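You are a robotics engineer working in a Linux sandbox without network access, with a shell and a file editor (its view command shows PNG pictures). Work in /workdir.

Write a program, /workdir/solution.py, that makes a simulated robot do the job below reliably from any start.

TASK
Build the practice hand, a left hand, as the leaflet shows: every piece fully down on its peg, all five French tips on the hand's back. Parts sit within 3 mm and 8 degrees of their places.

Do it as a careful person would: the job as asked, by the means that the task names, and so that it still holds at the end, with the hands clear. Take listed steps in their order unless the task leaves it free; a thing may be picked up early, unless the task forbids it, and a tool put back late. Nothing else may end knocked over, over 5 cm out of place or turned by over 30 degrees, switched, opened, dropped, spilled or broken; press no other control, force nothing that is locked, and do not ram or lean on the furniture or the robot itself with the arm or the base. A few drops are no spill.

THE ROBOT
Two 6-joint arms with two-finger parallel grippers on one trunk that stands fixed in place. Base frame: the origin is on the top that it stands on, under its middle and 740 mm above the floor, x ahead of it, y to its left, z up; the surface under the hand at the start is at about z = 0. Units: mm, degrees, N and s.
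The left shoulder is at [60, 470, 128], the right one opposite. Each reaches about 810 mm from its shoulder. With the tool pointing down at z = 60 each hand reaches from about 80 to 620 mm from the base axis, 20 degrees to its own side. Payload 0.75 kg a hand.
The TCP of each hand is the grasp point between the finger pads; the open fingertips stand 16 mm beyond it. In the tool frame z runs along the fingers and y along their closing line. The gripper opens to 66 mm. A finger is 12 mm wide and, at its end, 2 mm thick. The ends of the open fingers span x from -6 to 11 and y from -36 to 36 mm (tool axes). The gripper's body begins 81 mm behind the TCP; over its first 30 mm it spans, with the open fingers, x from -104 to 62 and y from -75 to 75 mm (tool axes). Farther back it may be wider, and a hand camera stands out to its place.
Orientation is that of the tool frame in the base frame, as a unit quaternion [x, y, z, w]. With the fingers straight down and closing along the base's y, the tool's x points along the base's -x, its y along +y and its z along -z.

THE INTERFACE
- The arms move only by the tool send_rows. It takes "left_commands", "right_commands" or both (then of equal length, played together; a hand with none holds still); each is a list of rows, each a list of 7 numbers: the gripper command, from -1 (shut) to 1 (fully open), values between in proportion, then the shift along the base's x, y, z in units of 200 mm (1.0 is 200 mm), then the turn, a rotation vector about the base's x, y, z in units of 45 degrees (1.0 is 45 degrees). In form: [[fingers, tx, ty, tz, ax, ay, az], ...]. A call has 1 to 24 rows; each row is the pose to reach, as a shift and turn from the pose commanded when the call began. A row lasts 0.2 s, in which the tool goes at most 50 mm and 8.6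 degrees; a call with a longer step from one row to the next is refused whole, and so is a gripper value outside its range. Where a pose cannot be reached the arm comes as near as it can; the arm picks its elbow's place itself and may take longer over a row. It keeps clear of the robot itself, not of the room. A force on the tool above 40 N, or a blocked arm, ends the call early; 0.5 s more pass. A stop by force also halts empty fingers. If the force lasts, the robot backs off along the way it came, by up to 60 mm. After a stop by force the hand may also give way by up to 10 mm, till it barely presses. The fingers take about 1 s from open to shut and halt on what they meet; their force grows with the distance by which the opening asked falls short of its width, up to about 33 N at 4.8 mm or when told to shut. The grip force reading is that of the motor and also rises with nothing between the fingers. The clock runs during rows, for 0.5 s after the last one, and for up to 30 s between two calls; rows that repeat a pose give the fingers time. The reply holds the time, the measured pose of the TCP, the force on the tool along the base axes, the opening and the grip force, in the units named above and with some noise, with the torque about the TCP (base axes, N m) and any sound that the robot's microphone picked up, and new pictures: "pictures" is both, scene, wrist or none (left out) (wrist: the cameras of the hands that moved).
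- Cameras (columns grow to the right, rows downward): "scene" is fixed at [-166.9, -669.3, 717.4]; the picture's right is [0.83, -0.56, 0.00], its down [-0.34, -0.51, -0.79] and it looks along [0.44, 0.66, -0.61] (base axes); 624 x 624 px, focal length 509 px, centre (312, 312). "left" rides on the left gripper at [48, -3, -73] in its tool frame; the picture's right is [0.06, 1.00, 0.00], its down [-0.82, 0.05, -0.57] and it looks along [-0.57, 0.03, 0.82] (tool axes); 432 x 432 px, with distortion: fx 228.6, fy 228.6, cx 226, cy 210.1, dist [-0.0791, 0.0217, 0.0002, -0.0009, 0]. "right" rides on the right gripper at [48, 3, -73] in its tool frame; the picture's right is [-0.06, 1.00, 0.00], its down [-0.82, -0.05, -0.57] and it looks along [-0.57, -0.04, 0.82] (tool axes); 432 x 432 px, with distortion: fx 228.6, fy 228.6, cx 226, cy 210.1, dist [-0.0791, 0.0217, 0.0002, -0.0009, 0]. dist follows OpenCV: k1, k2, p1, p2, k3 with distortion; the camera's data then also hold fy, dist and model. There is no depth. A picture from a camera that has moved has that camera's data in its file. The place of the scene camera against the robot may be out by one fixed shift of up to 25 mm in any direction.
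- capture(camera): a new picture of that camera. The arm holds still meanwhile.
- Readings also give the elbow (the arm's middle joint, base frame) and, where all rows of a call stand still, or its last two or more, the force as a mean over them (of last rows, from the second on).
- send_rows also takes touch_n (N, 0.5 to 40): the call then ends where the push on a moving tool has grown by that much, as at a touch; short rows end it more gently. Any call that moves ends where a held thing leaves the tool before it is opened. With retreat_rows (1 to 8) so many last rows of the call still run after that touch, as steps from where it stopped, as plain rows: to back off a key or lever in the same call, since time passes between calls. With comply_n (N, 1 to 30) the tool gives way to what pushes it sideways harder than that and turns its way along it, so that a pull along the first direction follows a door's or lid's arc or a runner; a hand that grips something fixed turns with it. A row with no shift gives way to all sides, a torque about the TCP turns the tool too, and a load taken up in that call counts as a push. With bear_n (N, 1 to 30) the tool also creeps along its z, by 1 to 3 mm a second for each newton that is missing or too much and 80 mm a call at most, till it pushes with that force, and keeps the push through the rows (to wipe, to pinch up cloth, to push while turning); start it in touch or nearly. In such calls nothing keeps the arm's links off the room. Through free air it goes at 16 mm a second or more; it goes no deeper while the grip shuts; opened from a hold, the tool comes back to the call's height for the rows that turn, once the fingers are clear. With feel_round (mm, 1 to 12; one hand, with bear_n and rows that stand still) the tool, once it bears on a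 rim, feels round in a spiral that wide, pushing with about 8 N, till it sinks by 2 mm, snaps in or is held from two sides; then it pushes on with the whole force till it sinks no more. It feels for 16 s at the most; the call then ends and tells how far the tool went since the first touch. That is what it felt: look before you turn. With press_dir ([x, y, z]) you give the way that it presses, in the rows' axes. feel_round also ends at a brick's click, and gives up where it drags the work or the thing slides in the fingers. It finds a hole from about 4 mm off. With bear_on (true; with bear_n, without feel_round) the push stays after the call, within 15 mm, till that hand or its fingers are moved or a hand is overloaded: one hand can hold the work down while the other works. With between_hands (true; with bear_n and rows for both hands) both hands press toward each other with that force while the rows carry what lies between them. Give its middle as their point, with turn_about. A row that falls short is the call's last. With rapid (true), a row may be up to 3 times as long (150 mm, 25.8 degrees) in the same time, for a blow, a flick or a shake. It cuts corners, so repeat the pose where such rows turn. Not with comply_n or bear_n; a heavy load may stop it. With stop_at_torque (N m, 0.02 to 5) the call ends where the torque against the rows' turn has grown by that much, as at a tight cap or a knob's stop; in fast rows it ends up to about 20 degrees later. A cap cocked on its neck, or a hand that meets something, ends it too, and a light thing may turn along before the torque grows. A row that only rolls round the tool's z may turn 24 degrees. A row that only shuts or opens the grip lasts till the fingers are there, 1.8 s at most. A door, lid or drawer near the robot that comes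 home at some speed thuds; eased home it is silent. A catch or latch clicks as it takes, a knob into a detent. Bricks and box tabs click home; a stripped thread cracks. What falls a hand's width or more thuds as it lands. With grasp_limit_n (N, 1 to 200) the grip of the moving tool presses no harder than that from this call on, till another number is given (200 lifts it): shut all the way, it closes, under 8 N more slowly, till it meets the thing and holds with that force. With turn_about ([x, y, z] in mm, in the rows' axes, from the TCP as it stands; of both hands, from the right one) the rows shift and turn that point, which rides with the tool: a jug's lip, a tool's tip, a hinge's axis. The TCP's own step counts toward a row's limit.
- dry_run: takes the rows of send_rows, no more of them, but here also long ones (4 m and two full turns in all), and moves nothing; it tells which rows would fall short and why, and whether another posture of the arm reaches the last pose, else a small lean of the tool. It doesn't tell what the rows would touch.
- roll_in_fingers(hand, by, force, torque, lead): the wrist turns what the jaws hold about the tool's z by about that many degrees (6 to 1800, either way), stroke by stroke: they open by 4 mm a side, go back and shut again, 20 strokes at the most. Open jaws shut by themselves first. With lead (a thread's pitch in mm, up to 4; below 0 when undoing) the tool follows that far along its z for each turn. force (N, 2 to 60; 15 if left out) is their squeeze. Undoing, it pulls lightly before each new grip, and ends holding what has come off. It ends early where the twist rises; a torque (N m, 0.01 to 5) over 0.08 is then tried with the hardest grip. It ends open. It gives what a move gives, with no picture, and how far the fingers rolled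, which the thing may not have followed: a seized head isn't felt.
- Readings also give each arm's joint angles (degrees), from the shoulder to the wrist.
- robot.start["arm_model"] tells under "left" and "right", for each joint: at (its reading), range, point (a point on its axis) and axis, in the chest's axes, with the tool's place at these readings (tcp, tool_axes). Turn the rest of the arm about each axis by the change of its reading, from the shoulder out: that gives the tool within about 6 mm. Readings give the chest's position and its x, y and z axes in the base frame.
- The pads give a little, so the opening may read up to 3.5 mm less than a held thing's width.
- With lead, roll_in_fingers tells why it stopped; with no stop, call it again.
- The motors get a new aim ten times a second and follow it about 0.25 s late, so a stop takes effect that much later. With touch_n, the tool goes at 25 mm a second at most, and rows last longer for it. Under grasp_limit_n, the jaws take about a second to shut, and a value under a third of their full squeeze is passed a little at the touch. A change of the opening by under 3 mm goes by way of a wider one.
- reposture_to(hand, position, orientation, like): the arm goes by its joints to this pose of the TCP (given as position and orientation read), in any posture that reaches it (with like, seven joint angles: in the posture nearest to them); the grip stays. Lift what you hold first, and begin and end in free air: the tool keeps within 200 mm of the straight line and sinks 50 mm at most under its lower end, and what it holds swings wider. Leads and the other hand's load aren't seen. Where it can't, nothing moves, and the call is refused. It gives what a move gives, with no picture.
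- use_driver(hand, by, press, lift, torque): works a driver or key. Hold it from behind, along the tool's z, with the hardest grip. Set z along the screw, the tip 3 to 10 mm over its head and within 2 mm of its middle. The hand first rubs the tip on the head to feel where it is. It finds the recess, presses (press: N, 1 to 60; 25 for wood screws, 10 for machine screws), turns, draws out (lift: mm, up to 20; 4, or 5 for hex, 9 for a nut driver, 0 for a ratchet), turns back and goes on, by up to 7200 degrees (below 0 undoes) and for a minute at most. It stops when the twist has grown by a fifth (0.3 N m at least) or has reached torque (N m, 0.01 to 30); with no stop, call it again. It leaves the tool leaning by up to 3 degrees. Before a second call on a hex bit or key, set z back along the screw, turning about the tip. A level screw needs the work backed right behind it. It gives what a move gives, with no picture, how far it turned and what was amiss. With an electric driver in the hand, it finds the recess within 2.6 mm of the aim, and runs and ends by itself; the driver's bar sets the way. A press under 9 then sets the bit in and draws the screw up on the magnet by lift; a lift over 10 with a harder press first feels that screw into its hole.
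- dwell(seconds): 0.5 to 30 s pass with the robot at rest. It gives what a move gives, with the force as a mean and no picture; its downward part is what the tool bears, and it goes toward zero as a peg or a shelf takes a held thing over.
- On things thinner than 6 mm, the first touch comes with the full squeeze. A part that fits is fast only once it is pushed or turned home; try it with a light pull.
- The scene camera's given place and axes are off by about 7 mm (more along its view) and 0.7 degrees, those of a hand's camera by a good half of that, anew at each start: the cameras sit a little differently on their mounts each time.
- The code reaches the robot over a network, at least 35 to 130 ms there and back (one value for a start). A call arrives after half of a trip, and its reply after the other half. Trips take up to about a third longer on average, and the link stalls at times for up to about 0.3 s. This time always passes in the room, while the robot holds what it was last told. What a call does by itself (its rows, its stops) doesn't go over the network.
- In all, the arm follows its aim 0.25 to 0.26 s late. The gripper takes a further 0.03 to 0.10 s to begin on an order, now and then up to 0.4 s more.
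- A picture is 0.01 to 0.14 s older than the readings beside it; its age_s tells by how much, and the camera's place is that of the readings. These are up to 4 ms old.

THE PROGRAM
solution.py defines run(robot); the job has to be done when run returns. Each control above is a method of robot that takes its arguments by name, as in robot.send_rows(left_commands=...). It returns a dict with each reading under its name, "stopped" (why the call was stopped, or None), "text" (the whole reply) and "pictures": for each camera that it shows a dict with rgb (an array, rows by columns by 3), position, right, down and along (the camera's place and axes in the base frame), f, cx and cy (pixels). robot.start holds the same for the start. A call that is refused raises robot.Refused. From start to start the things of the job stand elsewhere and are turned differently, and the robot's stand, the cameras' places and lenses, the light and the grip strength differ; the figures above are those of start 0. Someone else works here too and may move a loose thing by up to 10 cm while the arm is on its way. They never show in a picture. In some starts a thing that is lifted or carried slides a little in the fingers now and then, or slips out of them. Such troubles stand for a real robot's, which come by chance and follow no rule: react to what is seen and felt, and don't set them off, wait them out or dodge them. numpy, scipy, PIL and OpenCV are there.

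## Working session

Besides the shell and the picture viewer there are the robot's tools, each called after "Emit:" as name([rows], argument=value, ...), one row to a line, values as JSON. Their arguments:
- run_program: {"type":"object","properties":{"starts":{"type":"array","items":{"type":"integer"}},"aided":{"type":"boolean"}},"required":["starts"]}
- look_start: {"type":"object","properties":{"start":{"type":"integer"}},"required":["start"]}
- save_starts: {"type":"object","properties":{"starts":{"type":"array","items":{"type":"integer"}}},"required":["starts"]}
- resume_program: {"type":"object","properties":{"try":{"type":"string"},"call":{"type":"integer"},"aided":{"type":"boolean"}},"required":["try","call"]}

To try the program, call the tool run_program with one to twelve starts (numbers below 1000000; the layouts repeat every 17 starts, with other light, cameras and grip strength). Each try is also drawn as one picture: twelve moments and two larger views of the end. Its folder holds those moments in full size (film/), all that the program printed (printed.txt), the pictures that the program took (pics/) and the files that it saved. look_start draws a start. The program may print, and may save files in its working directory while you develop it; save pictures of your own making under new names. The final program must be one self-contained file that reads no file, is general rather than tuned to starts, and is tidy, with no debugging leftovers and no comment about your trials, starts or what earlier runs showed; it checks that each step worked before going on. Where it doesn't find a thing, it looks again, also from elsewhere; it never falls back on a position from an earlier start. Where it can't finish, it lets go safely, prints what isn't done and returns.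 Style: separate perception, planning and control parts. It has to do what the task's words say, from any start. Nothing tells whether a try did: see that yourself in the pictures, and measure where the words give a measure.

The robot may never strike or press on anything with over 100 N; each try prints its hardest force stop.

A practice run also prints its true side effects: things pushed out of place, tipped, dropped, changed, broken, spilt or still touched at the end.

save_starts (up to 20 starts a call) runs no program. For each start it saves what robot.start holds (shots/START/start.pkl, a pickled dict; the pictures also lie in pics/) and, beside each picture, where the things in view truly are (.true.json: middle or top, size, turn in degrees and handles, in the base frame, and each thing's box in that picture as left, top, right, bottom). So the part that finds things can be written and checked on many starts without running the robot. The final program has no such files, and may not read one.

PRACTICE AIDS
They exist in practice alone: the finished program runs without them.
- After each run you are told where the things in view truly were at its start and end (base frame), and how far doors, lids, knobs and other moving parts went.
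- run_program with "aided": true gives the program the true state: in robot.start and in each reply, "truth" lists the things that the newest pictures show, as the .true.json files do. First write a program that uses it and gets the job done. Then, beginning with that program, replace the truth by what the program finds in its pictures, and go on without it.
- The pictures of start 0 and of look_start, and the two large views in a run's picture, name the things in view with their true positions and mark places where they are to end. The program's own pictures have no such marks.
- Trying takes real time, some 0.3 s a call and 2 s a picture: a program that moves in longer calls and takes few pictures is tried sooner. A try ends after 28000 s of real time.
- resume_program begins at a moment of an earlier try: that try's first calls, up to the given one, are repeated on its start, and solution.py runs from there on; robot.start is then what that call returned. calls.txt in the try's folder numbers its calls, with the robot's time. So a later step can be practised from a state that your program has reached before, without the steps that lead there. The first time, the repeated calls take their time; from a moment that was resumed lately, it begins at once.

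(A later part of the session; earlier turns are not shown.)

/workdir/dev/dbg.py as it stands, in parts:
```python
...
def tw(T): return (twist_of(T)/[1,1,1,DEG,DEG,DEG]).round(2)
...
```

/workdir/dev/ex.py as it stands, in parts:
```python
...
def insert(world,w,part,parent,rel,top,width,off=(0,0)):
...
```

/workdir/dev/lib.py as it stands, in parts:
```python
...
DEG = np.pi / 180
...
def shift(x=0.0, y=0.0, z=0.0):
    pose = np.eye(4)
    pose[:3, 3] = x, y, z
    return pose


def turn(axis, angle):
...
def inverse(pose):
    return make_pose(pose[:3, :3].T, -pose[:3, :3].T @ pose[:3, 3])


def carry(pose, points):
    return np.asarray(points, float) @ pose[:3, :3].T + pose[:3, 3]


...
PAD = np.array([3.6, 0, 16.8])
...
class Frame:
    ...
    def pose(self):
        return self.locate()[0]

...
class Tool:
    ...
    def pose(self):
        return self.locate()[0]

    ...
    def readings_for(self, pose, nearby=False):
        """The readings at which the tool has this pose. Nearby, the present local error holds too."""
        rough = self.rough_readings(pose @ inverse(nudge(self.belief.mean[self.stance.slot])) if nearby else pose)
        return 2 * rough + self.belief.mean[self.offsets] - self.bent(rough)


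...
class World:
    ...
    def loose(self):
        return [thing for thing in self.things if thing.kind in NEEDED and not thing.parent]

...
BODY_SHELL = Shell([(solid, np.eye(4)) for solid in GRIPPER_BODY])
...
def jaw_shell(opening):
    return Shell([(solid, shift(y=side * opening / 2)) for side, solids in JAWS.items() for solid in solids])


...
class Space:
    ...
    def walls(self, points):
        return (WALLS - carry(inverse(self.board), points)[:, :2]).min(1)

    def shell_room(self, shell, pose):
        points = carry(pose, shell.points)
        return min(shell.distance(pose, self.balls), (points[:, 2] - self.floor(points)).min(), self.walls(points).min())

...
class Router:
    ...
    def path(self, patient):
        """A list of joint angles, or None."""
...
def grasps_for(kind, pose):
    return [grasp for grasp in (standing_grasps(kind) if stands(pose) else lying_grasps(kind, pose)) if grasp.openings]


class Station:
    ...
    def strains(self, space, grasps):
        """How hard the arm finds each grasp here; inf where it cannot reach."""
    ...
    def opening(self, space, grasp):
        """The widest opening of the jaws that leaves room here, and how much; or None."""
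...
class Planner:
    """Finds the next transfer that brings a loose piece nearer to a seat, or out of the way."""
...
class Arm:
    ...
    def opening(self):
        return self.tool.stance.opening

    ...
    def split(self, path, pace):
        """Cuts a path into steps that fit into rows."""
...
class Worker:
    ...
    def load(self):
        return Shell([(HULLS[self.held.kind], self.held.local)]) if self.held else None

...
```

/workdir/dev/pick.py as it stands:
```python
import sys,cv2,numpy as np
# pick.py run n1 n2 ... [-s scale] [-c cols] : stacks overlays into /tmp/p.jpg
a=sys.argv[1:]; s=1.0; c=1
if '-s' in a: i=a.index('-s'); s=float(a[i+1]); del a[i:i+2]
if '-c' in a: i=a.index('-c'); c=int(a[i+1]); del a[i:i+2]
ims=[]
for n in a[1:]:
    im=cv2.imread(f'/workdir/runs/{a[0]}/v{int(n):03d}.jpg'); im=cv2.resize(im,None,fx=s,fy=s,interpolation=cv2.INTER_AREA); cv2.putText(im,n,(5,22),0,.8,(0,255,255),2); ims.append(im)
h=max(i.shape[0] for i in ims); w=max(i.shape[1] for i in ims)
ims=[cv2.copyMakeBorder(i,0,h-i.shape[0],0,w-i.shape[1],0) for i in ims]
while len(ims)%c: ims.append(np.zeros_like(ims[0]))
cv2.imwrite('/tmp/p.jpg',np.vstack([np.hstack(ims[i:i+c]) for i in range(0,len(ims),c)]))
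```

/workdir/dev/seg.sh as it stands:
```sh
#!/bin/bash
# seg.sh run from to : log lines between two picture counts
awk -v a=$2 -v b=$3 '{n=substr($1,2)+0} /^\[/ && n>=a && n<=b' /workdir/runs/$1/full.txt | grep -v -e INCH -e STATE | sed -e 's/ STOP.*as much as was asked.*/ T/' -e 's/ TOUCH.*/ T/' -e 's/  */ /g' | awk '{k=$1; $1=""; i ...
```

View /tmp/p.jpg

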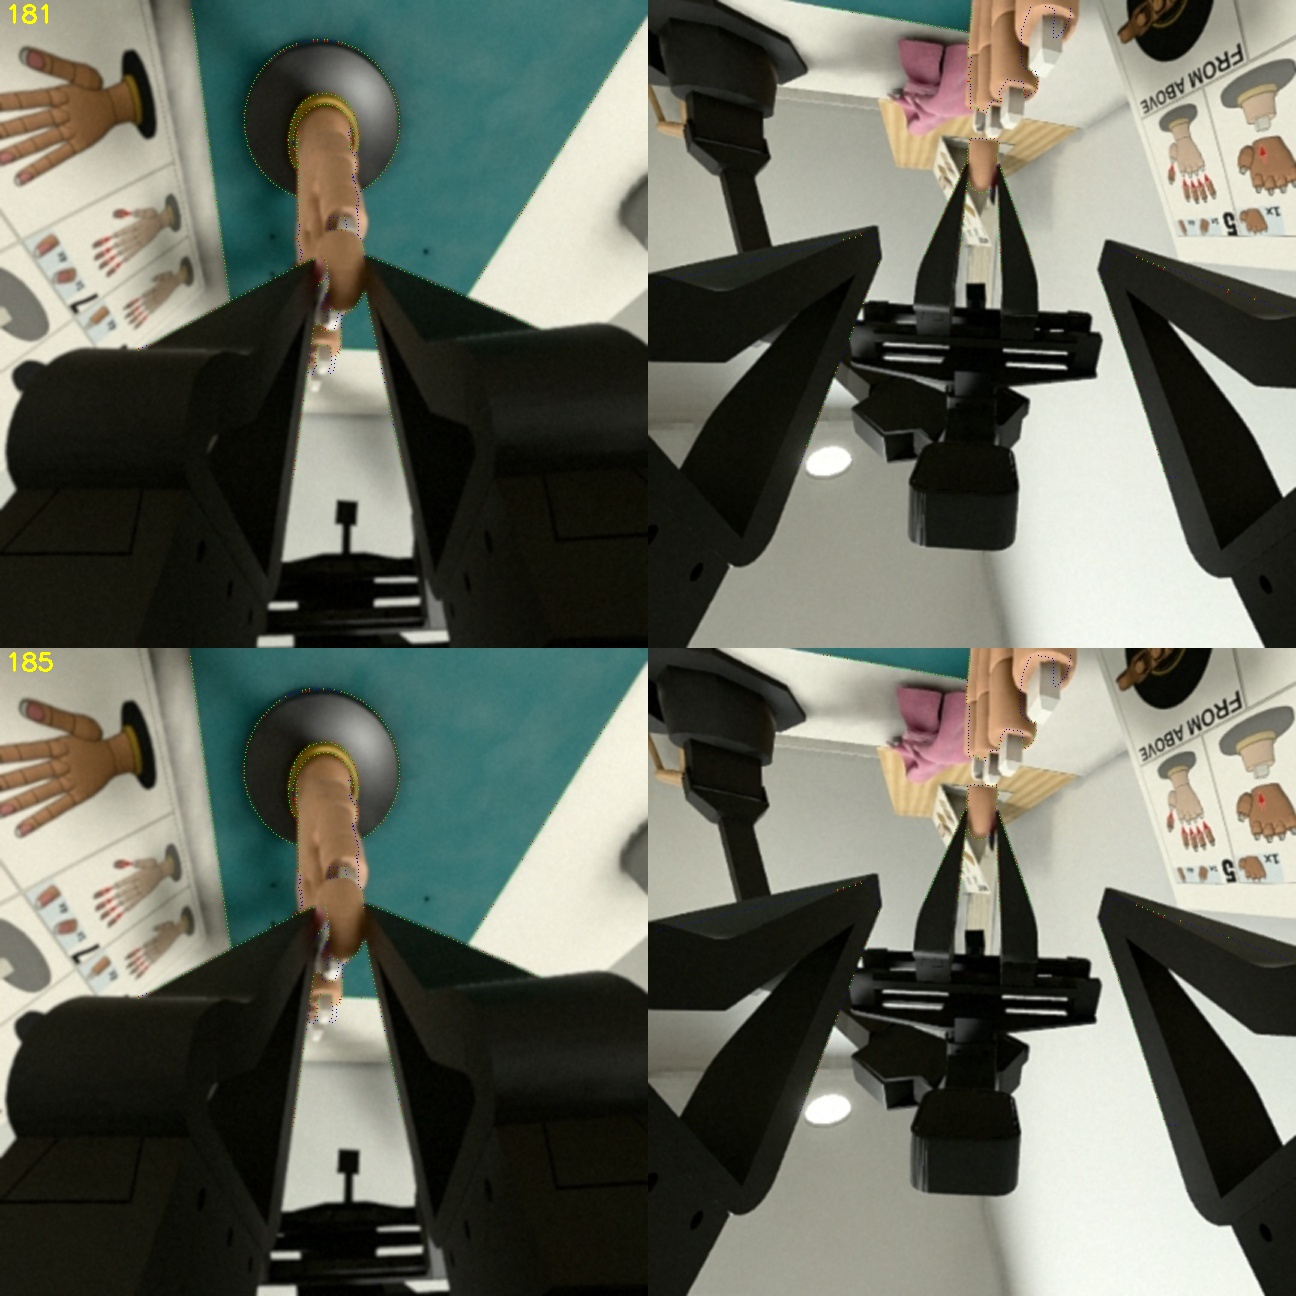

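```bash
cd /workdir; cat > dev/states.py <<'E'
import sys,glob; sys.path.insert(0,'/workdir/dev')
from dbg import *
d='/workdir/runs/'+sys.argv[1]; names=sys.argv[2].split(',')
st={int(l.split()[2]):l.split()[0] for l in open(d+'/full.txt') if ' STATE ' in l}
for n in sorted(st):
    if len(sys.argv)>3 and not int(sys.argv[3])<=n<=int(sys.argv[4]): continue
    spy,job=pickle.load(open(f'{d}/adv{n}.pkl','rb')); w=job.world
    f=lambda T:' '.join('%.1f'%v for v in tw(T))
    print(n,st[n],'stand',f(inverse(shift(60,0,6)@turn(2,-90*DEG))@w.stand.local),*['| '+s.name[:9]+' '+f(inverse(s.piece.anchor)@s.piece.local) for s in job.seats if s.piece and any(k in s.name for k in names)])
E
python dev/states.py 023_start13 wrist,palm,"thumb joint" 3 20; dev/seg.sh 023_start13 161 173
```

```text
3 [22] stand -0.2 0.4 0.0 0.0 0.0 0.3 | wrist pie -0.3 0.3 -0.1 -0.1 -0.2 -0.3
4 [29] stand -0.3 0.4 0.0 0.0 0.0 0.3 | wrist pie -0.3 0.2 -0.1 -0.1 -0.2 -0.3
5 [40] stand -0.4 0.4 0.0 0.0 0.0 0.3 | wrist pie -0.3 0.2 0.0 -0.1 -0.2 -0.3 | palm -0.1 -0.3 -0.1 -0.0 0.0 0.0
6 [41] stand -0.4 0.4 0.0 0.0 0.0 0.3 | wrist pie -0.3 0.2 0.0 -0.1 -0.2 -0.3 | palm -0.1 -0.3 -0.0 -0.0 0.0 0.0
7 [47] stand -0.3 0.4 0.0 0.0 0.0 0.3 | wrist pie -0.3 0.2 0.0 -0.1 -0.2 -0.3 | palm -0.1 -0.3 0.1 -0.0 -0.0 0.0
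8 [58] stand -0.4 0.4 0.0 0.0 0.0 0.3 | wrist pie -0.3 0.2 0.0 -0.1 -0.2 -0.3 | palm -0.1 -0.3 -0.0 0.1 0.1 0.1 | thumb joi 0.5 -0.1 -0.0 0.5 0.9 0.2
9 [69] stand -0.4 0.4 0.0 0.0 0.0 0.3 | wrist pie -0.3 0.2 0.1 -0.1 -0.2 -0.4 | palm -0.1 -0.2 -0.1 0.1 0.1 0.1 | thumb joi 0.4 0.0 0.0 0.6 0.9 0.0
10 [80] stand -0.4 0.4 0.0 0.0 0.0 0.3 | wrist pie -0.3 0.2 0.1 -0.1 -0.2 -0.3 | palm -0.1 -0.2 -0.0 0.1 0.2 0.2 | thumb joi 0.3 -0.1 0.0 0.7 0.9 -0.1
11 [91] stand -0.4 0.3 0.0 0.0 0.0 0.3 | wrist pie -0.3 0.2 0.1 -0.1 -0.2 -0.3 | palm -0.1 -0.3 -0.1 0.1 0.2 0.3 | thumb joi 0.3 -0.2 0.1 0.7 0.8 -0.2
12 [102] stand -0.3 0.3 0.0 0.0 0.0 0.3 | wrist pie -0.3 0.2 0.1 -0.1 -0.2 -0.3 | palm -0.0 -0.3 -0.1 0.1 0.2 0.3 | thumb joi 0.1 -0.1 0.1 0.3 1.2 0.6
13 [117] stand -0.3 0.3 0.0 0.0 0.0 0.3 | wrist pie -0.3 0.2 0.1 -0.1 -0.2 -0.3 | palm -0.0 -0.3 -0.1 0.0 0.2 0.4 | thumb joi 0.1 -0.0 0.0 0.4 1.1 0.6
14 [128] stand -0.3 0.3 0.0 0.0 0.0 0.3 | wrist pie -0.3 0.2 0.1 -0.1 -0.2 -0.3 | palm -0.1 -0.3 -0.0 0.0 0.2 0.4 | thumb joi 0.2 -0.0 0.2 0.5 0.9 0.6
15 [141] stand -0.3 0.3 0.0 0.0 0.0 0.3 | wrist pie -0.2 0.2 0.1 -0.1 -0.3 -0.3 | palm -0.1 -0.4 0.0 0.0 0.2 0.5 | thumb joi 0.3 -0.0 0.2 0.6 0.9 0.6
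16 [154] stand -0.3 0.3 0.0 0.0 0.0 0.3 | wrist pie -0.2 0.2 0.1 -0.1 -0.3 -0.3 | palm -0.0 -0.3 0.0 0.0 0.2 0.6 | thumb joi 0.3 0.0 0.2 0.7 0.9 0.6
17 [157] stand -0.3 0.3 0.0 0.0 0.0 0.3 | wrist pie -0.2 0.2 0.1 -0.1 -0.3 -0.3 | palm -0.0 -0.3 0.0 0.0 0.2 0.6 | thumb joi 0.3 0.0 0.2 0.7 0.9 0.6
18 [160] stand -0.3 0.3 0.0 0.0 0.0 0.3 | wrist pie -0.2 0.2 0.1 -0.1 -0.3 -0.3 | palm -0.0 -0.3 0.0 0.0 0.2 0.6 | thumb joi 0.3 0.0 0.2 0.7 0.9 0.6
19 [173] stand -0.3 0.3 0.0 0.0 0.0 0.3 | wrist pie -0.2 0.2 0.2 -0.1 -0.3 -0.3 | palm -0.0 -0.3 0.1 0.0 0.2 0.6 | thumb joi 0.2 0.1 0.0 0.8 1.0 0.7
20 [201] stand -0.3 0.3 0.0 0.0 0.0 0.2 | wrist pie -0.3 0.3 0.2 -0.0 -0.3 -0.3 | palm -0.0 -0.3 0.1 -0.1 0.2 0.6 | thumb joi 0.2 0.2 0.0 0.8 1.0 0.7

[161] MOVE thumb tip thumb tip [ 187. -196. 22.] True left 2.7 seat |
[162] seen 0.63 | 0.09 -0.46 28.8 | T | 2.41 0.22 23.5 | T | 0.49 -2.81 19.6 |
[163] seen 0.58 | 6.54 -2.41 27.0 | -0.67 -3.25 20.7 | -0.10 -0.67 11.6 | 1.06 1.22 3.8 | -0.27 0.28 3.4 | T | -1.05 -1.20 1.9 | T | -1.29 -1.12 1.9 | grasp -1.3 -1.1 1.9 -0.6 1.0 -0.5 | width 20.7 of 22.2 |
[164] seen 0.36 | held 0.48 0.42 0.06 0.40 0.42 0.31 0.45 0.03 0.36 0.00 0.17 0.01 0.33 -0.02 0.39 |
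[165] hold -1.1 -0.3 2.2 -0.6 1.1 -1.6 | held 0.40 0.34 0.06 0.33 0.34 0.25 0.42 0.02 0.36 -0.00 0.19 -0.01 0.26 -0.03 0.27 |
[166] askew 12.0 2.3 4.0 41.4 10.0 2.4 -0.0 | askew 0.3 0.2 -1.5 37.1 -1.7 3.2 0.3 | 0.24 -1.49 13.1 | T | 1.90 -0.09 2.3 | 2.92 -0.09 2.4 | 3.38 -0.61 1.4 | 2.14 -0.04 0.7 | 0.13 0.00 0.7 |
[167] seen 0.50 0.44 | seen -0.5 0.4 25.3 -2.0 2.2 -0.1 0.56 | -0.55 0.43 9.3 | -0.47 0.95 4.0 | -0.74 1.65 1.0 | 1.24 -0.18 0.2 | 0.26 -1.02 0.7 | 0.17 -1.06 0.7 | 0.60 0.05 -0.5 |
[168] seen 0.49 0.49 | seen 0.6 -0.1 15.5 -3.2 1.4 -0.5 0.57 | 0.62 -0.09 1.0 | gate 0.6 -0.1 15.5 -3.2 1.4 -0.5 True | T | felt 1.6 -2.5 11.9 -3.3 0.7 -0.4 True |
[169] seen 0.48 0.57 | seen 1.5 -2.0 12.4 -6.2 0.3 -1.0 0.62 | 0.78 -1.92 -3.1 | askew 5.8 0.8 -1.9 18.9 -6.5 1.1 -1.1 | askew 0.4 5.3 -2.1 27.7 -1.2 1.9 0.8 | 5.30 -2.12 11.7 | T | 0.58 -1.12 11.2 | 2.51 -0.11 6.0 | 3.02 0.07 2.7 | 1.06 -0.20 1.9 | 0.11 -0.03 0.5 |
[170] seen 0.53 0.70 | seen 0.5 0.4 16.9 -3.0 1.1 -0.7 0.73 | 0.53 0.36 2.4 | 0.52 0.25 1.7 | gate 0.5 0.3 16.2 -3.0 1.1 -0.6 True | felt -0.7 -2.6 0.4 -2.5 0.0 -0.9 False |
[171] seen 0.37 0.68 | seen -1.0 -2.6 0.5 -3.0 -0.1 0.3 0.15 |
[172] seen 0.44 0.36 | seen 0.1 -0.9 1.0 1.4 0.8 2.2 0.26 | left 0.1 -0.9 1.0 1.4 0.8 2.2 0.42 |
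[173] seen 0.46 0.67 | seen -0.1 -1.6 0.8 2.0 0.7 1.1 0.29 | fingertip None 152 1071 0.82 |
```

```bash
cd /workdir; python dev/pick.py 023_start13 153 170 173 -s 0.9
```

```text
(no output)
```

View /tmp/p.jpg

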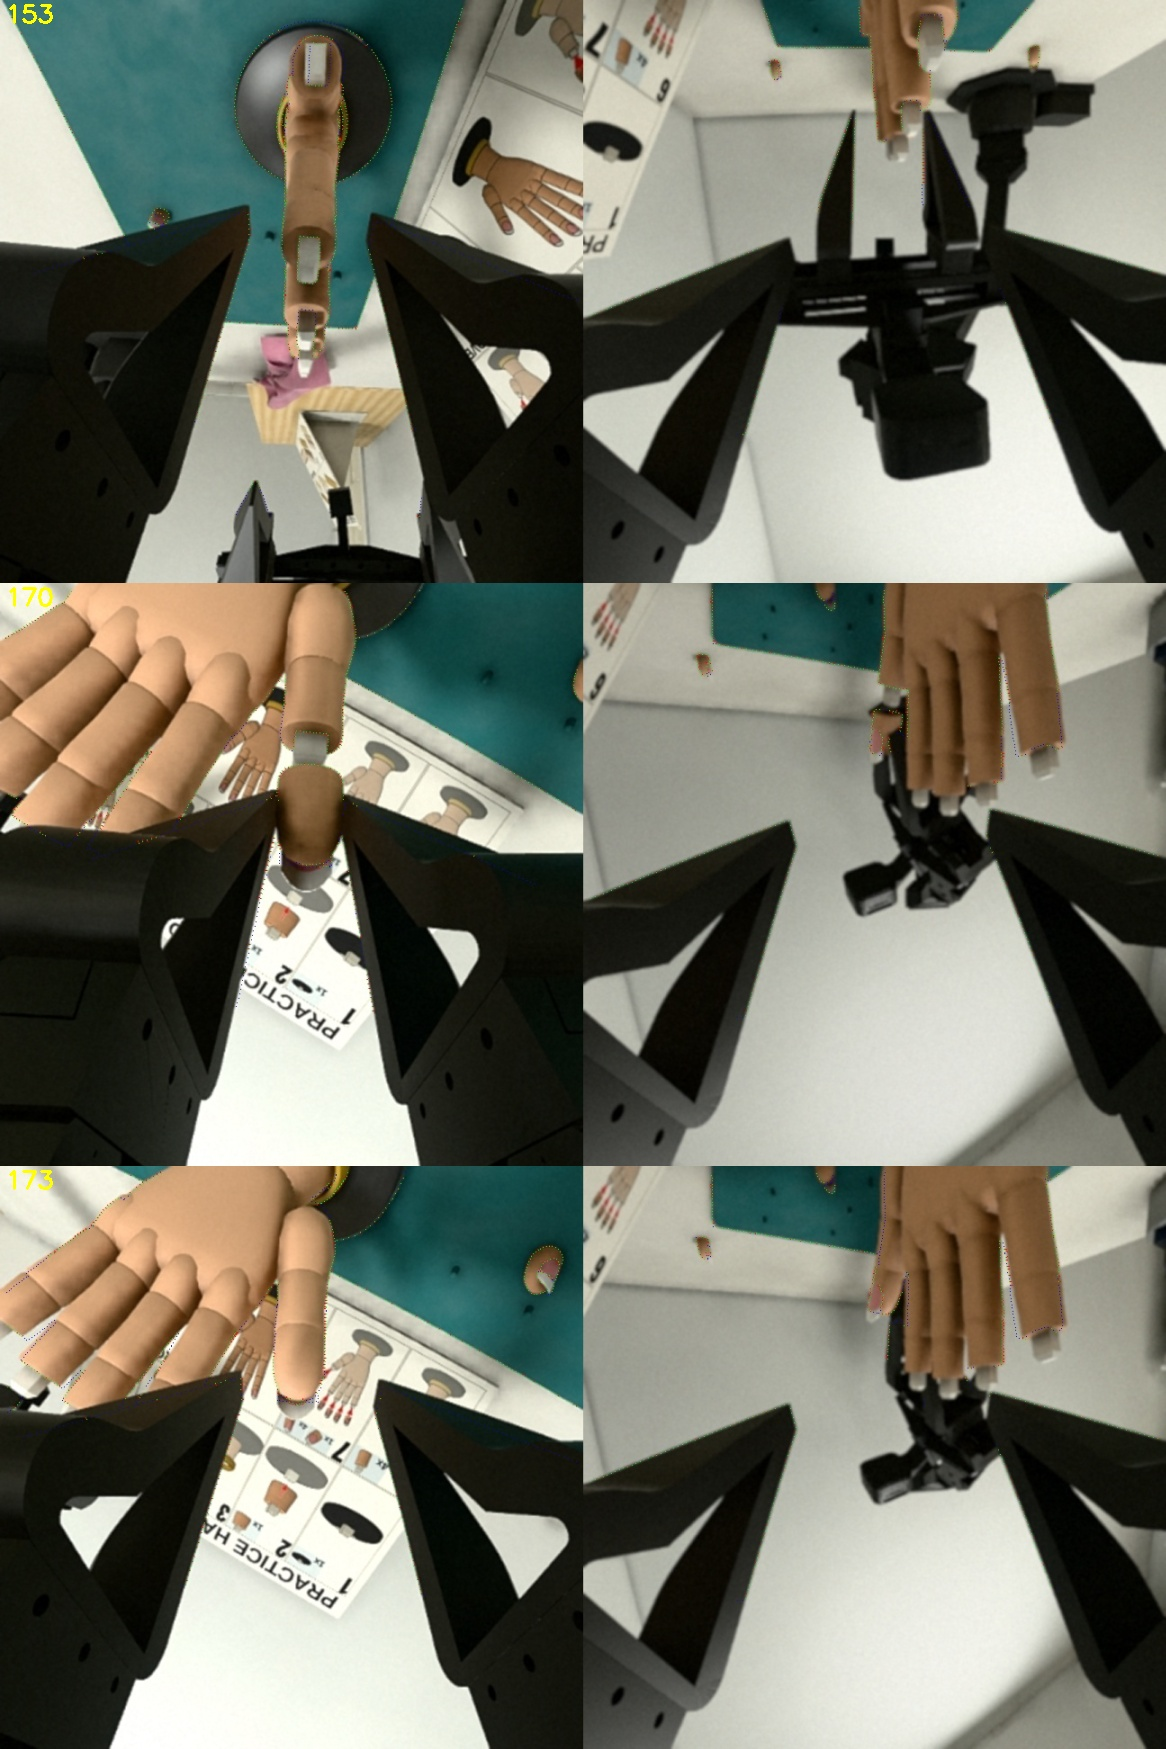

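```bash
cd /workdir; dev/seg.sh 023_start8 139 148 260; dev/seg.sh 023_start8 174 179; dev/seg.sh 023_start8 214 216;  dev/seg.sh 023_start14 108 113; dev/seg.sh 023_start4 45 47; python dev/pick.py 023_start8 145 147 -s 0.9
```

```text
[139] MOVE thumb tip thumb tip [ 246. -146. 22.] True left 2.1 seat |
[140] seen 0.54 | -0.56 -2.42 22.1 | 0.98 -2.02 8.9 | T | -0.70 -0.71 7.1 | -1.81 -0.60 6.2 | -0.32 -0.85 1.8 |
[141] seen 0.52 | 0.44 -0.71 12.5 | -2.05 -1.58 9.2 | -2.60 -1.89 8.1 | 1.02 -1.70 2.0 | 1.36 -0.67 0.9 | 0.32 0.58 -0.4 | grasp 0.3 0.6 -0.4 -0.2 -0.2 0.3 | width 20.7 of 21.9 |
[142] seen 0.53 | held 0.54 |
[143] hold -0.3 0.2 -0.5 1.2 -0.2 2.4 | held 0.38 0.26 0.04 0.33 0.31 -0.00 0.17 -0.01 0.14 -0.01 0.17 -0.02 0.16 0.06 0.21 |
[144] askew 2.4 -1.5 -0.4 38.2 -5.1 4.2 -0.5 | askew 0.4 0.8 0.8 38.4 -3.3 2.4 -0.1 | 0.77 0.78 14.4 | -0.13 -1.56 6.2 | -0.11 -1.29 3.5 |
[145] seen 0.42 0.66 | seen -1.0 -0.7 27.4 -2.1 1.6 -0.4 0.68 | -0.97 -0.69 11.4 | 0.79 -0.18 4.7 | 0.93 1.07 0.1 | -0.20 0.42 -0.2 |
[146] seen 0.35 0.65 | seen -0.5 0.5 16.0 -1.6 0.2 -1.2 0.66 | -0.46 0.48 1.5 | gate -0.5 0.5 16.0 -1.6 0.2 -1.2 True | T | felt -0.4 -3.3 11.7 -1.1 0.1 -0.9 True |
[147] seen 0.29 0.68 | seen 0.9 -1.1 12.6 -0.6 -2.1 -1.5 0.30 | -0.63 0.56 -3.6 | askew 3.3 -0.6 0.6 18.4 -1.0 -1.5 -1.7 | askew 1.0 0.4 3.3 23.9 -1.4 0.8 -0.5 | 0.36 3.31 7.9 | 0.20 2.14 5.0 | 0.52 1.54 2.2 | 0.15 0.65 1.6 |
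[148] seen 0.40 0.69 | seen -0.0 0.2 17.7 -0.9 0.3 0.2 0.30 | -0.01 0.21 3.2 | 0.24 -1.04 2.7 | 0.07 -1.25 2.0 | -0.51 -0.08 1.0 | gate -0.5 -0.1 15.5 -0.6 0.1 0.2 True | T | felt 0.3 -2.0 12.2 -0.2 -0.3 0.1 True |


[174] MOVE thumb tip thumb tip [ 261. -189. 22.] True left 1.3 seat |
[175] seen 0.74 | 0.54 -1.45 22.7 | T | 1.75 -2.01 19.3 | T | 1.67 -3.27 13.2 |
[176] seen 0.71 | 6.27 -3.06 20.9 | T | 5.58 -2.25 17.0 | T | 3.30 -3.29 16.2 | grasp 3.3 -3.3 16.2 1.4 -4.6 -0.1 | TROUBLE the jaws did not get round the thumb tip [ 264. -172. 47.] | thumb tip None 280 1746 0.70 |
[177] MOVE thumb tip thumb tip [ 261. -188. 22.] True left 1.2 seat |
[178] seen 0.71 | 1.78 -0.92 21.6 | T | 5.68 -0.11 16.7 | 7.66 -1.53 5.6 | 2.96 -2.31 3.0 | 0.98 -0.31 1.8 |
[179] seen 0.71 | 0.88 0.06 14.1 | -0.54 -1.31 7.0 | -0.06 1.11 4.3 | T | 0.20 1.34 3.2 | T | -1.40 0.76 3.9 | grasp -1.4 0.8 3.9 0.7 -1.2 -0.5 | TROUBLE the jaws did not get round the thumb tip [ 261. -182. 39.] | thumb tip None 284 1768 0.69 |


[214] MOVE thumb tip thumb tip [183. -79. 21.] True left 0.6 seat |
[215] seen 0.75 | -2.40 1.82 27.7 | T | 2.25 1.10 19.6 | T | 0.97 1.08 17.2 |
[216] seen 0.73 | 1.09 1.16 29.3 | T | 0.30 1.06 27.2 | T | 0.48 1.44 25.6 | grasp 0.5 1.4 25.6 0.2 0.2 -0.1 | TROUBLE the jaws did not get round the thumb tip [180. -67. 60.] | thumb tip None 280 1641 0.67 | fingertip None 280 1190 0.22 |


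[108] MOVE ring finger's short joint short joint [190. 168. 19.] True right 1.1 seat |
[109] seen 0.80 | 0.71 -0.73 25.6 | T | 4.76 -1.56 9.0 | T | 3.08 -0.43 10.1 |
[110] seen 0.72 | 3.04 -0.50 22.2 | T | 1.01 0.04 20.4 | T | -0.21 0.16 20.2 | grasp -0.2 0.2 20.2 -0.5 -2.3 0.2 | TROUBLE the jaws did not get round the short joint [189. 159. 54.] | short joint None 100 1148 0.82 |
[111] MOVE ring finger's short joint short joint [190. 168. 19.] True right 1.1 seat |
[112] seen 0.81 | 1.36 1.31 25.5 | T | 4.20 1.69 21.0 | T | 2.67 2.10 19.0 |
[113] seen 0.77 | 2.72 2.16 30.9 | T | 3.83 2.22 27.6 | T | 3.20 2.44 25.8 | grasp 3.2 2.4 25.8 -0.9 -3.6 0.3 | TROUBLE the jaws did not get round the short joint [191. 155. 58.] | short joint 90 180 1156 0.91 | fingertip 90 176 1142 0.68 | fingertip 120 356 1102 0.53 | short joint 90 360 1093 0.72 |


[45] MOVE little finger's long joint long joint [ 462. -119. 27.] True right 0.7 seat |
[46] seen 0.87 | -0.37 -0.60 25.3 | T | 2.98 -0.38 16.6 | T | -0.03 0.75 16.9 |
[47] seen 0.87 | 0.18 0.64 28.9 | T | 2.95 1.15 23.4 | T | 1.07 1.26 23.0 | grasp 1.1 1.3 23.0 0.2 0.6 0.2 | TROUBLE the jaws did not get round the long joint [ 454. -127. 62.] | long joint None 40 411 0.90 | thumb joint None 108 330 0.43 | short joint 30 36 325 0.49 | thumb tip None 100 308 0.30 |
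```

View /tmp/p.jpg

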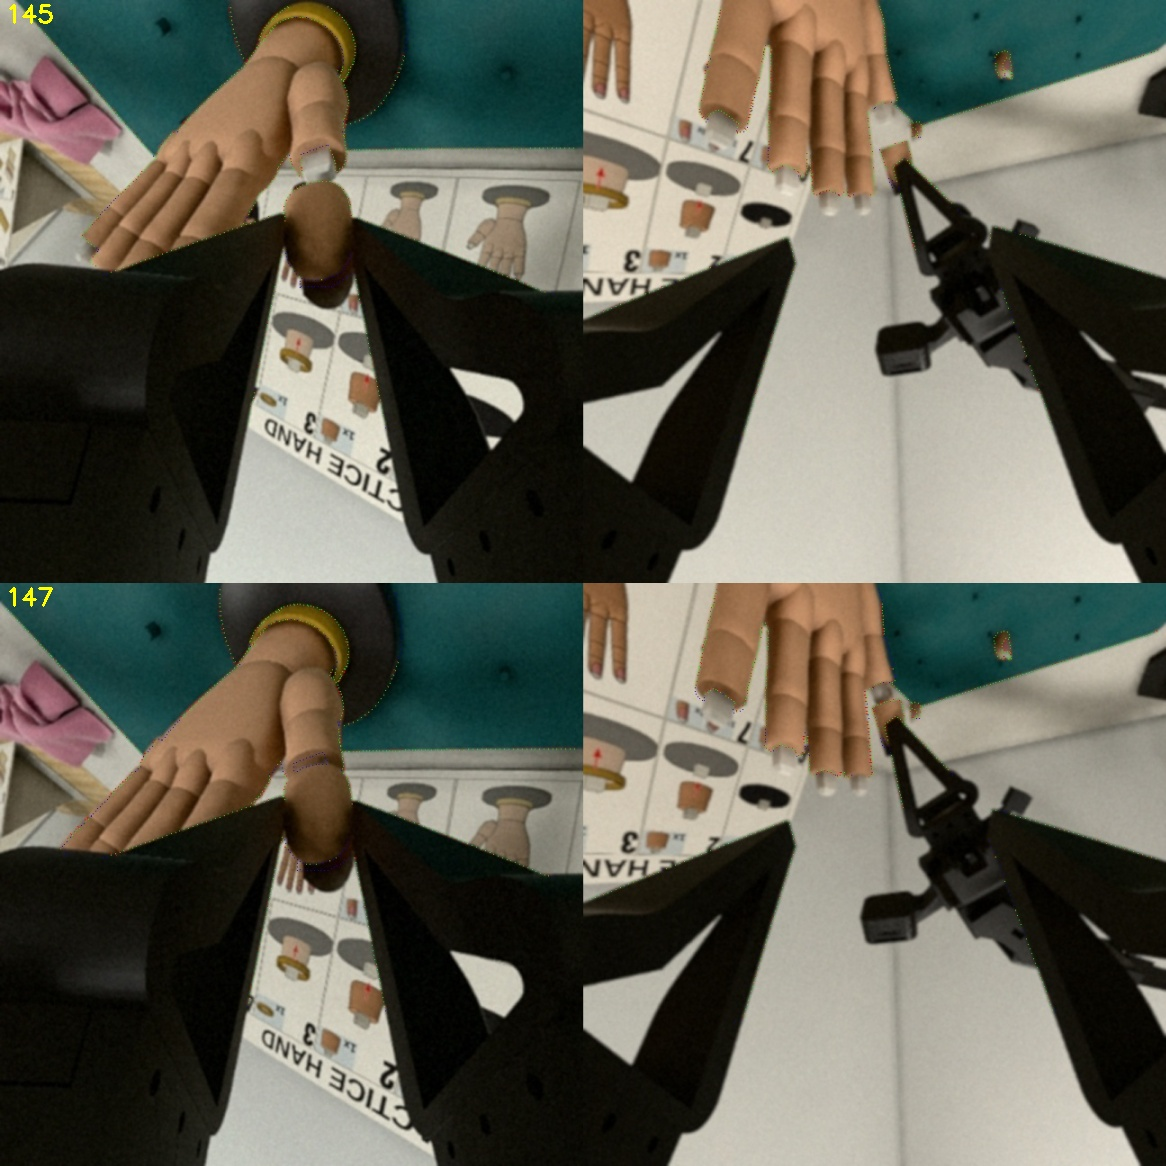

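```bash
cd /workdir; dev/seg.sh 023_start0 23 29; dev/seg.sh 023_start15 1 10; python dev/pick.py 023_start0 25 26 27 28 29 -s 0.6 -c 2
```

```text
[23] MOVE palm palm [ 437. -290. 14.] False right 3.3 False |
[24] seen 0.72 | 0.34 0.39 27.3 | 2.22 0.74 13.0 | 0.21 1.09 5.4 | -0.48 0.25 -0.9 |
[25] seen 0.68 | -0.48 0.28 10.8 | -0.20 -0.10 4.9 | 0.37 -0.55 3.0 | 0.02 -1.04 -0.9 | -0.05 -1.06 -1.1 | -0.12 -0.94 -1.1 | grasp -0.1 -0.9 -1.1 0.1 0.2 0.7 | width 7.8 of 8.4 |
[26] seen 0.58 | held 0.58 |
[27] hold 1.1 -0.9 -0.7 0.4 0.2 0.6 | STOP stopped in row 10 (right hand): the held thing left the tool; the commanded pose is now the measured one | TROUBLE the right arm was stopped: stopped in row 10 (right hand): the held thing left the tool; the commanded pose is now the measured one [ 502. -399. 185.] | palm 270 12 9999 0.
[28] palm 270 12 20401 0.80 | palm 90 496 18231 0.14 | palm 90 316 18010 0.17 | palm 270 188 17489 0.12 |
[29] NOPLAN palm [ 487. -347. 14.] | palm 270 12 20671 0.80 | palm 90 312 18307 0.20 | palm 90 496 18127 0.11 | palm 270 188 17805 0.11 |


[1] MOVE wrist piece wrist piece [156. -9. 30.] True left 0.6 seat |
[2] seen 0.89 | 3.12 3.04 27.6 | -0.17 0.68 16.5 | -0.08 -0.16 5.2 | -0.54 0.64 3.4 |
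[3] seen 0.88 | -0.55 -0.08 14.2 | -0.93 -0.03 5.7 | 0.58 0.23 4.2 | 0.16 -1.01 -3.2 | T | 0.67 -1.47 -2.2 | 0.68 -1.57 -2.2 | 0.73 -1.67 -0.8 | 0.19 0.60 -0.5 | grasp 0.2 0.6 -0.5 -0.0 0.1 0.7 | width 37.4 of 39.8 |
[4] seen 0.89 | held 0.89 |
[5] hold -0.9 0.0 -0.6 0.0 0.3 0.6 | STOP stopped in row 10 (left hand): the held thing left the tool; the commanded pose is now the measured one | TROUBLE the left arm was stopped: stopped in row 10 (left hand): the held thing left the tool; the commanded pose is now the measured one [224. 9. 127.] | wrist piece None 152 2074 0
[6] wrist piece None 152 4349 0.75 |
[7] MOVE wrist piece wrist piece [191. 1. 30.] True left 0.5 seat |
[8] seen 0.00 | TROUBLE the wrist piece is no longer there [199. -4. 82.] | wrist piece None 152 3424 0.74 |
[9] wrist piece None 152 4446 0.74 |
[10] MOVE wrist piece wrist piece [130. 65. 30.] True left 0.5 seat |
```

View /tmp/p.jpg

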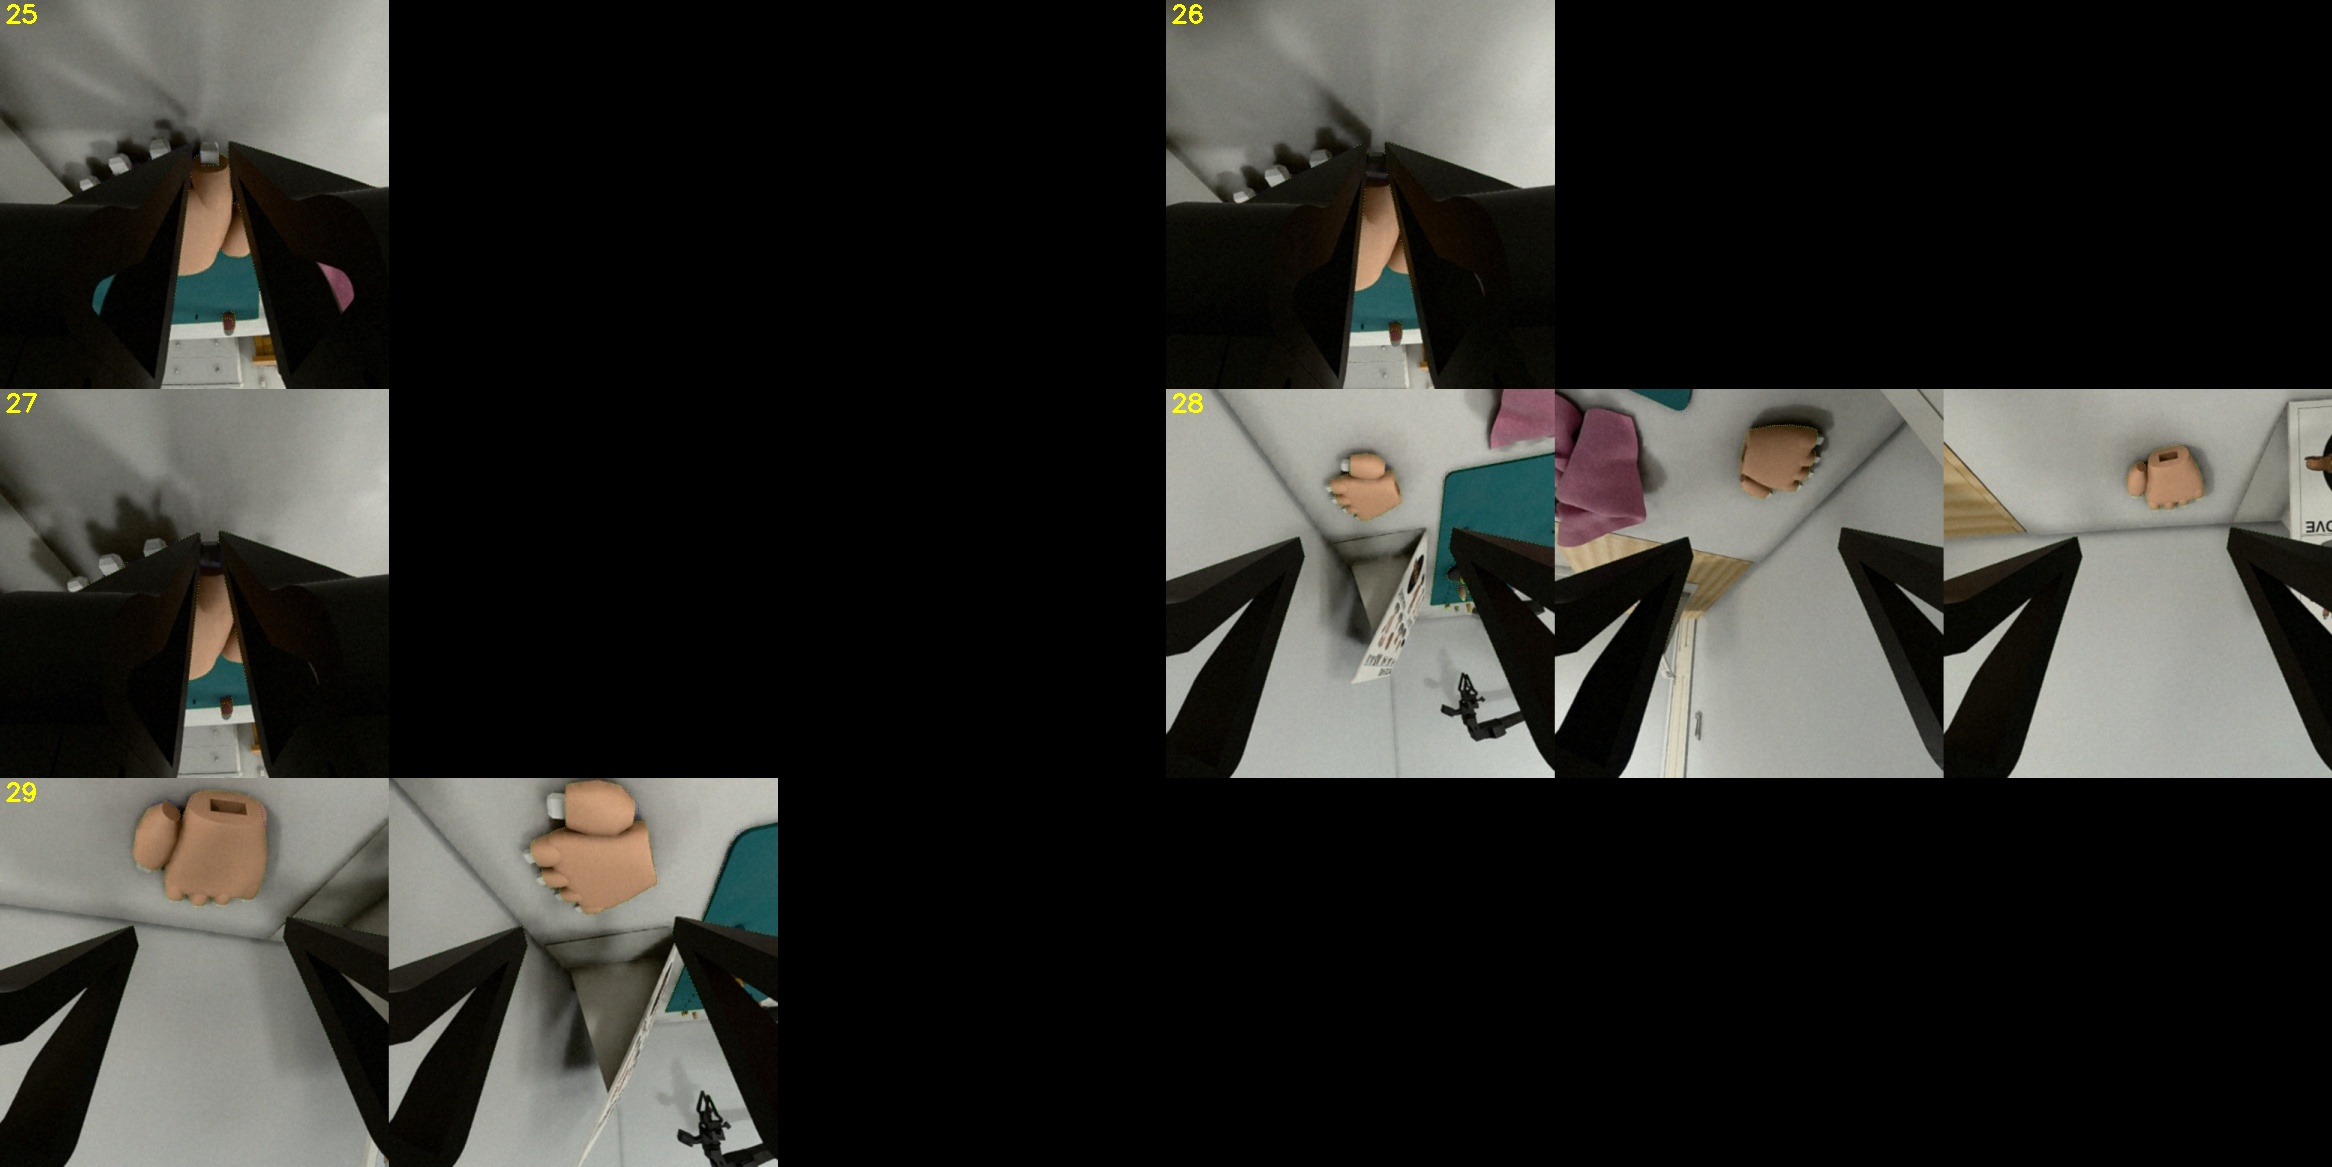

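```bash
cd /workdir; cat > dev/t32.py <<'E'
import sys; sys.path.insert(0,'/workdir/dev')
from dbg import *
spy,job=pickle.load(open('/workdir/runs/023_start0/adv6.pkl','rb')); w=job.world
piece=[p for p in w.loose() if p.kind=='palm'][0]
print(piece.pose.round(2), w.board.pose[:3,3], w.leaflet[:3,3])
P=Planner(w,piece); gs=grasps_for('palm',piece.pose); print(len(gs))
sp=P.spaces['right']; st=P.start.strains(sp,gs)
for g,s in zip(gs,st):
    T=piece.pose@g.pose; q=sp.tool.readings_for(T)
    if np.isfinite(s) and s<3: print(carry(g.pose,PAD).round(),T[:3,2].round(2),T[:3,0].round(2),round(s,1),(q/DEG).round(),g.openings,round(sp.shell_room(jaw_shell(g.openings[0]),T)),round(sp.shell_room(BODY_SHELL,T)),round(sp.walls(carry(T,BODY_SHELL.points)).min()),P.start.opening(sp,g))
E
OMP_NUM_THREADS=1 python dev/t32.py
```

```text
[[   0.18   -0.08    0.98  441.66]
 [  -0.98    0.01    0.18 -346.99]
 [  -0.02   -1.     -0.08   17.63]
 [   0.      0.      0.      1.  ]] [217.87414538 -10.76214198   0.        ] [396.7900655   -6.12240216   0.        ]
39
[-36.   2.  83.] [-0.32 -0.12 -0.94] [-0.88 -0.32  0.34] 0.6 [ 22.  52.  49.  -2. 100.   1.] [16] -3 -79 -79 None
[-36.   2.  83.] [-0.16 -0.06 -0.98] [-0.93 -0.33  0.17] 0.0 [22. 42. 65. -2. 84.  1.] [16] 9 -60 -60 None
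[-36.   2.  84.] [-0.  0. -1.] [-0.94 -0.34 -0.  ] 0.0 [22. 34. 79. -2. 68.  2.] [16] 9 -37 -37 None
[-12.   2.  93.] [-0.33 -0.08 -0.94] [-0.92 -0.21  0.34] 0.9 [ 18.  54.  45.  -1. 102.   5.] [16] -13 -95 -95 None
[-12.   2.  93.] [-0.17 -0.04 -0.98] [-0.96 -0.22  0.17] 0.0 [18. 44. 63. -1. 85.  5.] [16] 0 -75 -75 None
[-12.   2.  94.] [ 0. -0. -1.] [-0.97 -0.23 -0.  ] 0.1 [19. 36. 77. -2. 69.  5.] [16] 8 -52 -52 None
[11.  2. 97.] [-0.34 -0.05 -0.94] [-0.93 -0.14  0.34] 1.0 [ 15.  54.  44.  -0. 102.   6.] [22, 16] -18 -103 -103 None
[11.  2. 97.] [-0.17 -0.03 -0.98] [-0.97 -0.15  0.17] 0.0 [16. 44. 62. -1. 85.  6.] [22, 16] -5 -83 -83 None
[11.  2. 98.] [-0.  0. -1.] [-0.99 -0.15 -0.  ] 0.1 [16. 36. 76. -2. 69.  7.] [22, 16] 7 -59 -59 None
[11.  2. 98.] [ 0.17  0.03 -0.98] [-0.97 -0.15 -0.17] 0.1 [17. 29. 88. -4. 53.  8.] [22] 6 -40 -40 None
[34.  2. 92.] [-0.34 -0.02 -0.94] [-0.94 -0.04  0.34] 0.5 [ 12.  52.  49.   1. 100.   9.] [16] -12 -101 -101 None
[34.  2. 92.] [-0.17 -0.01 -0.98] [-0.98 -0.05  0.17] 0.0 [13. 42. 65. -1. 83.  9.] [16] 2 -81 -81 None
```

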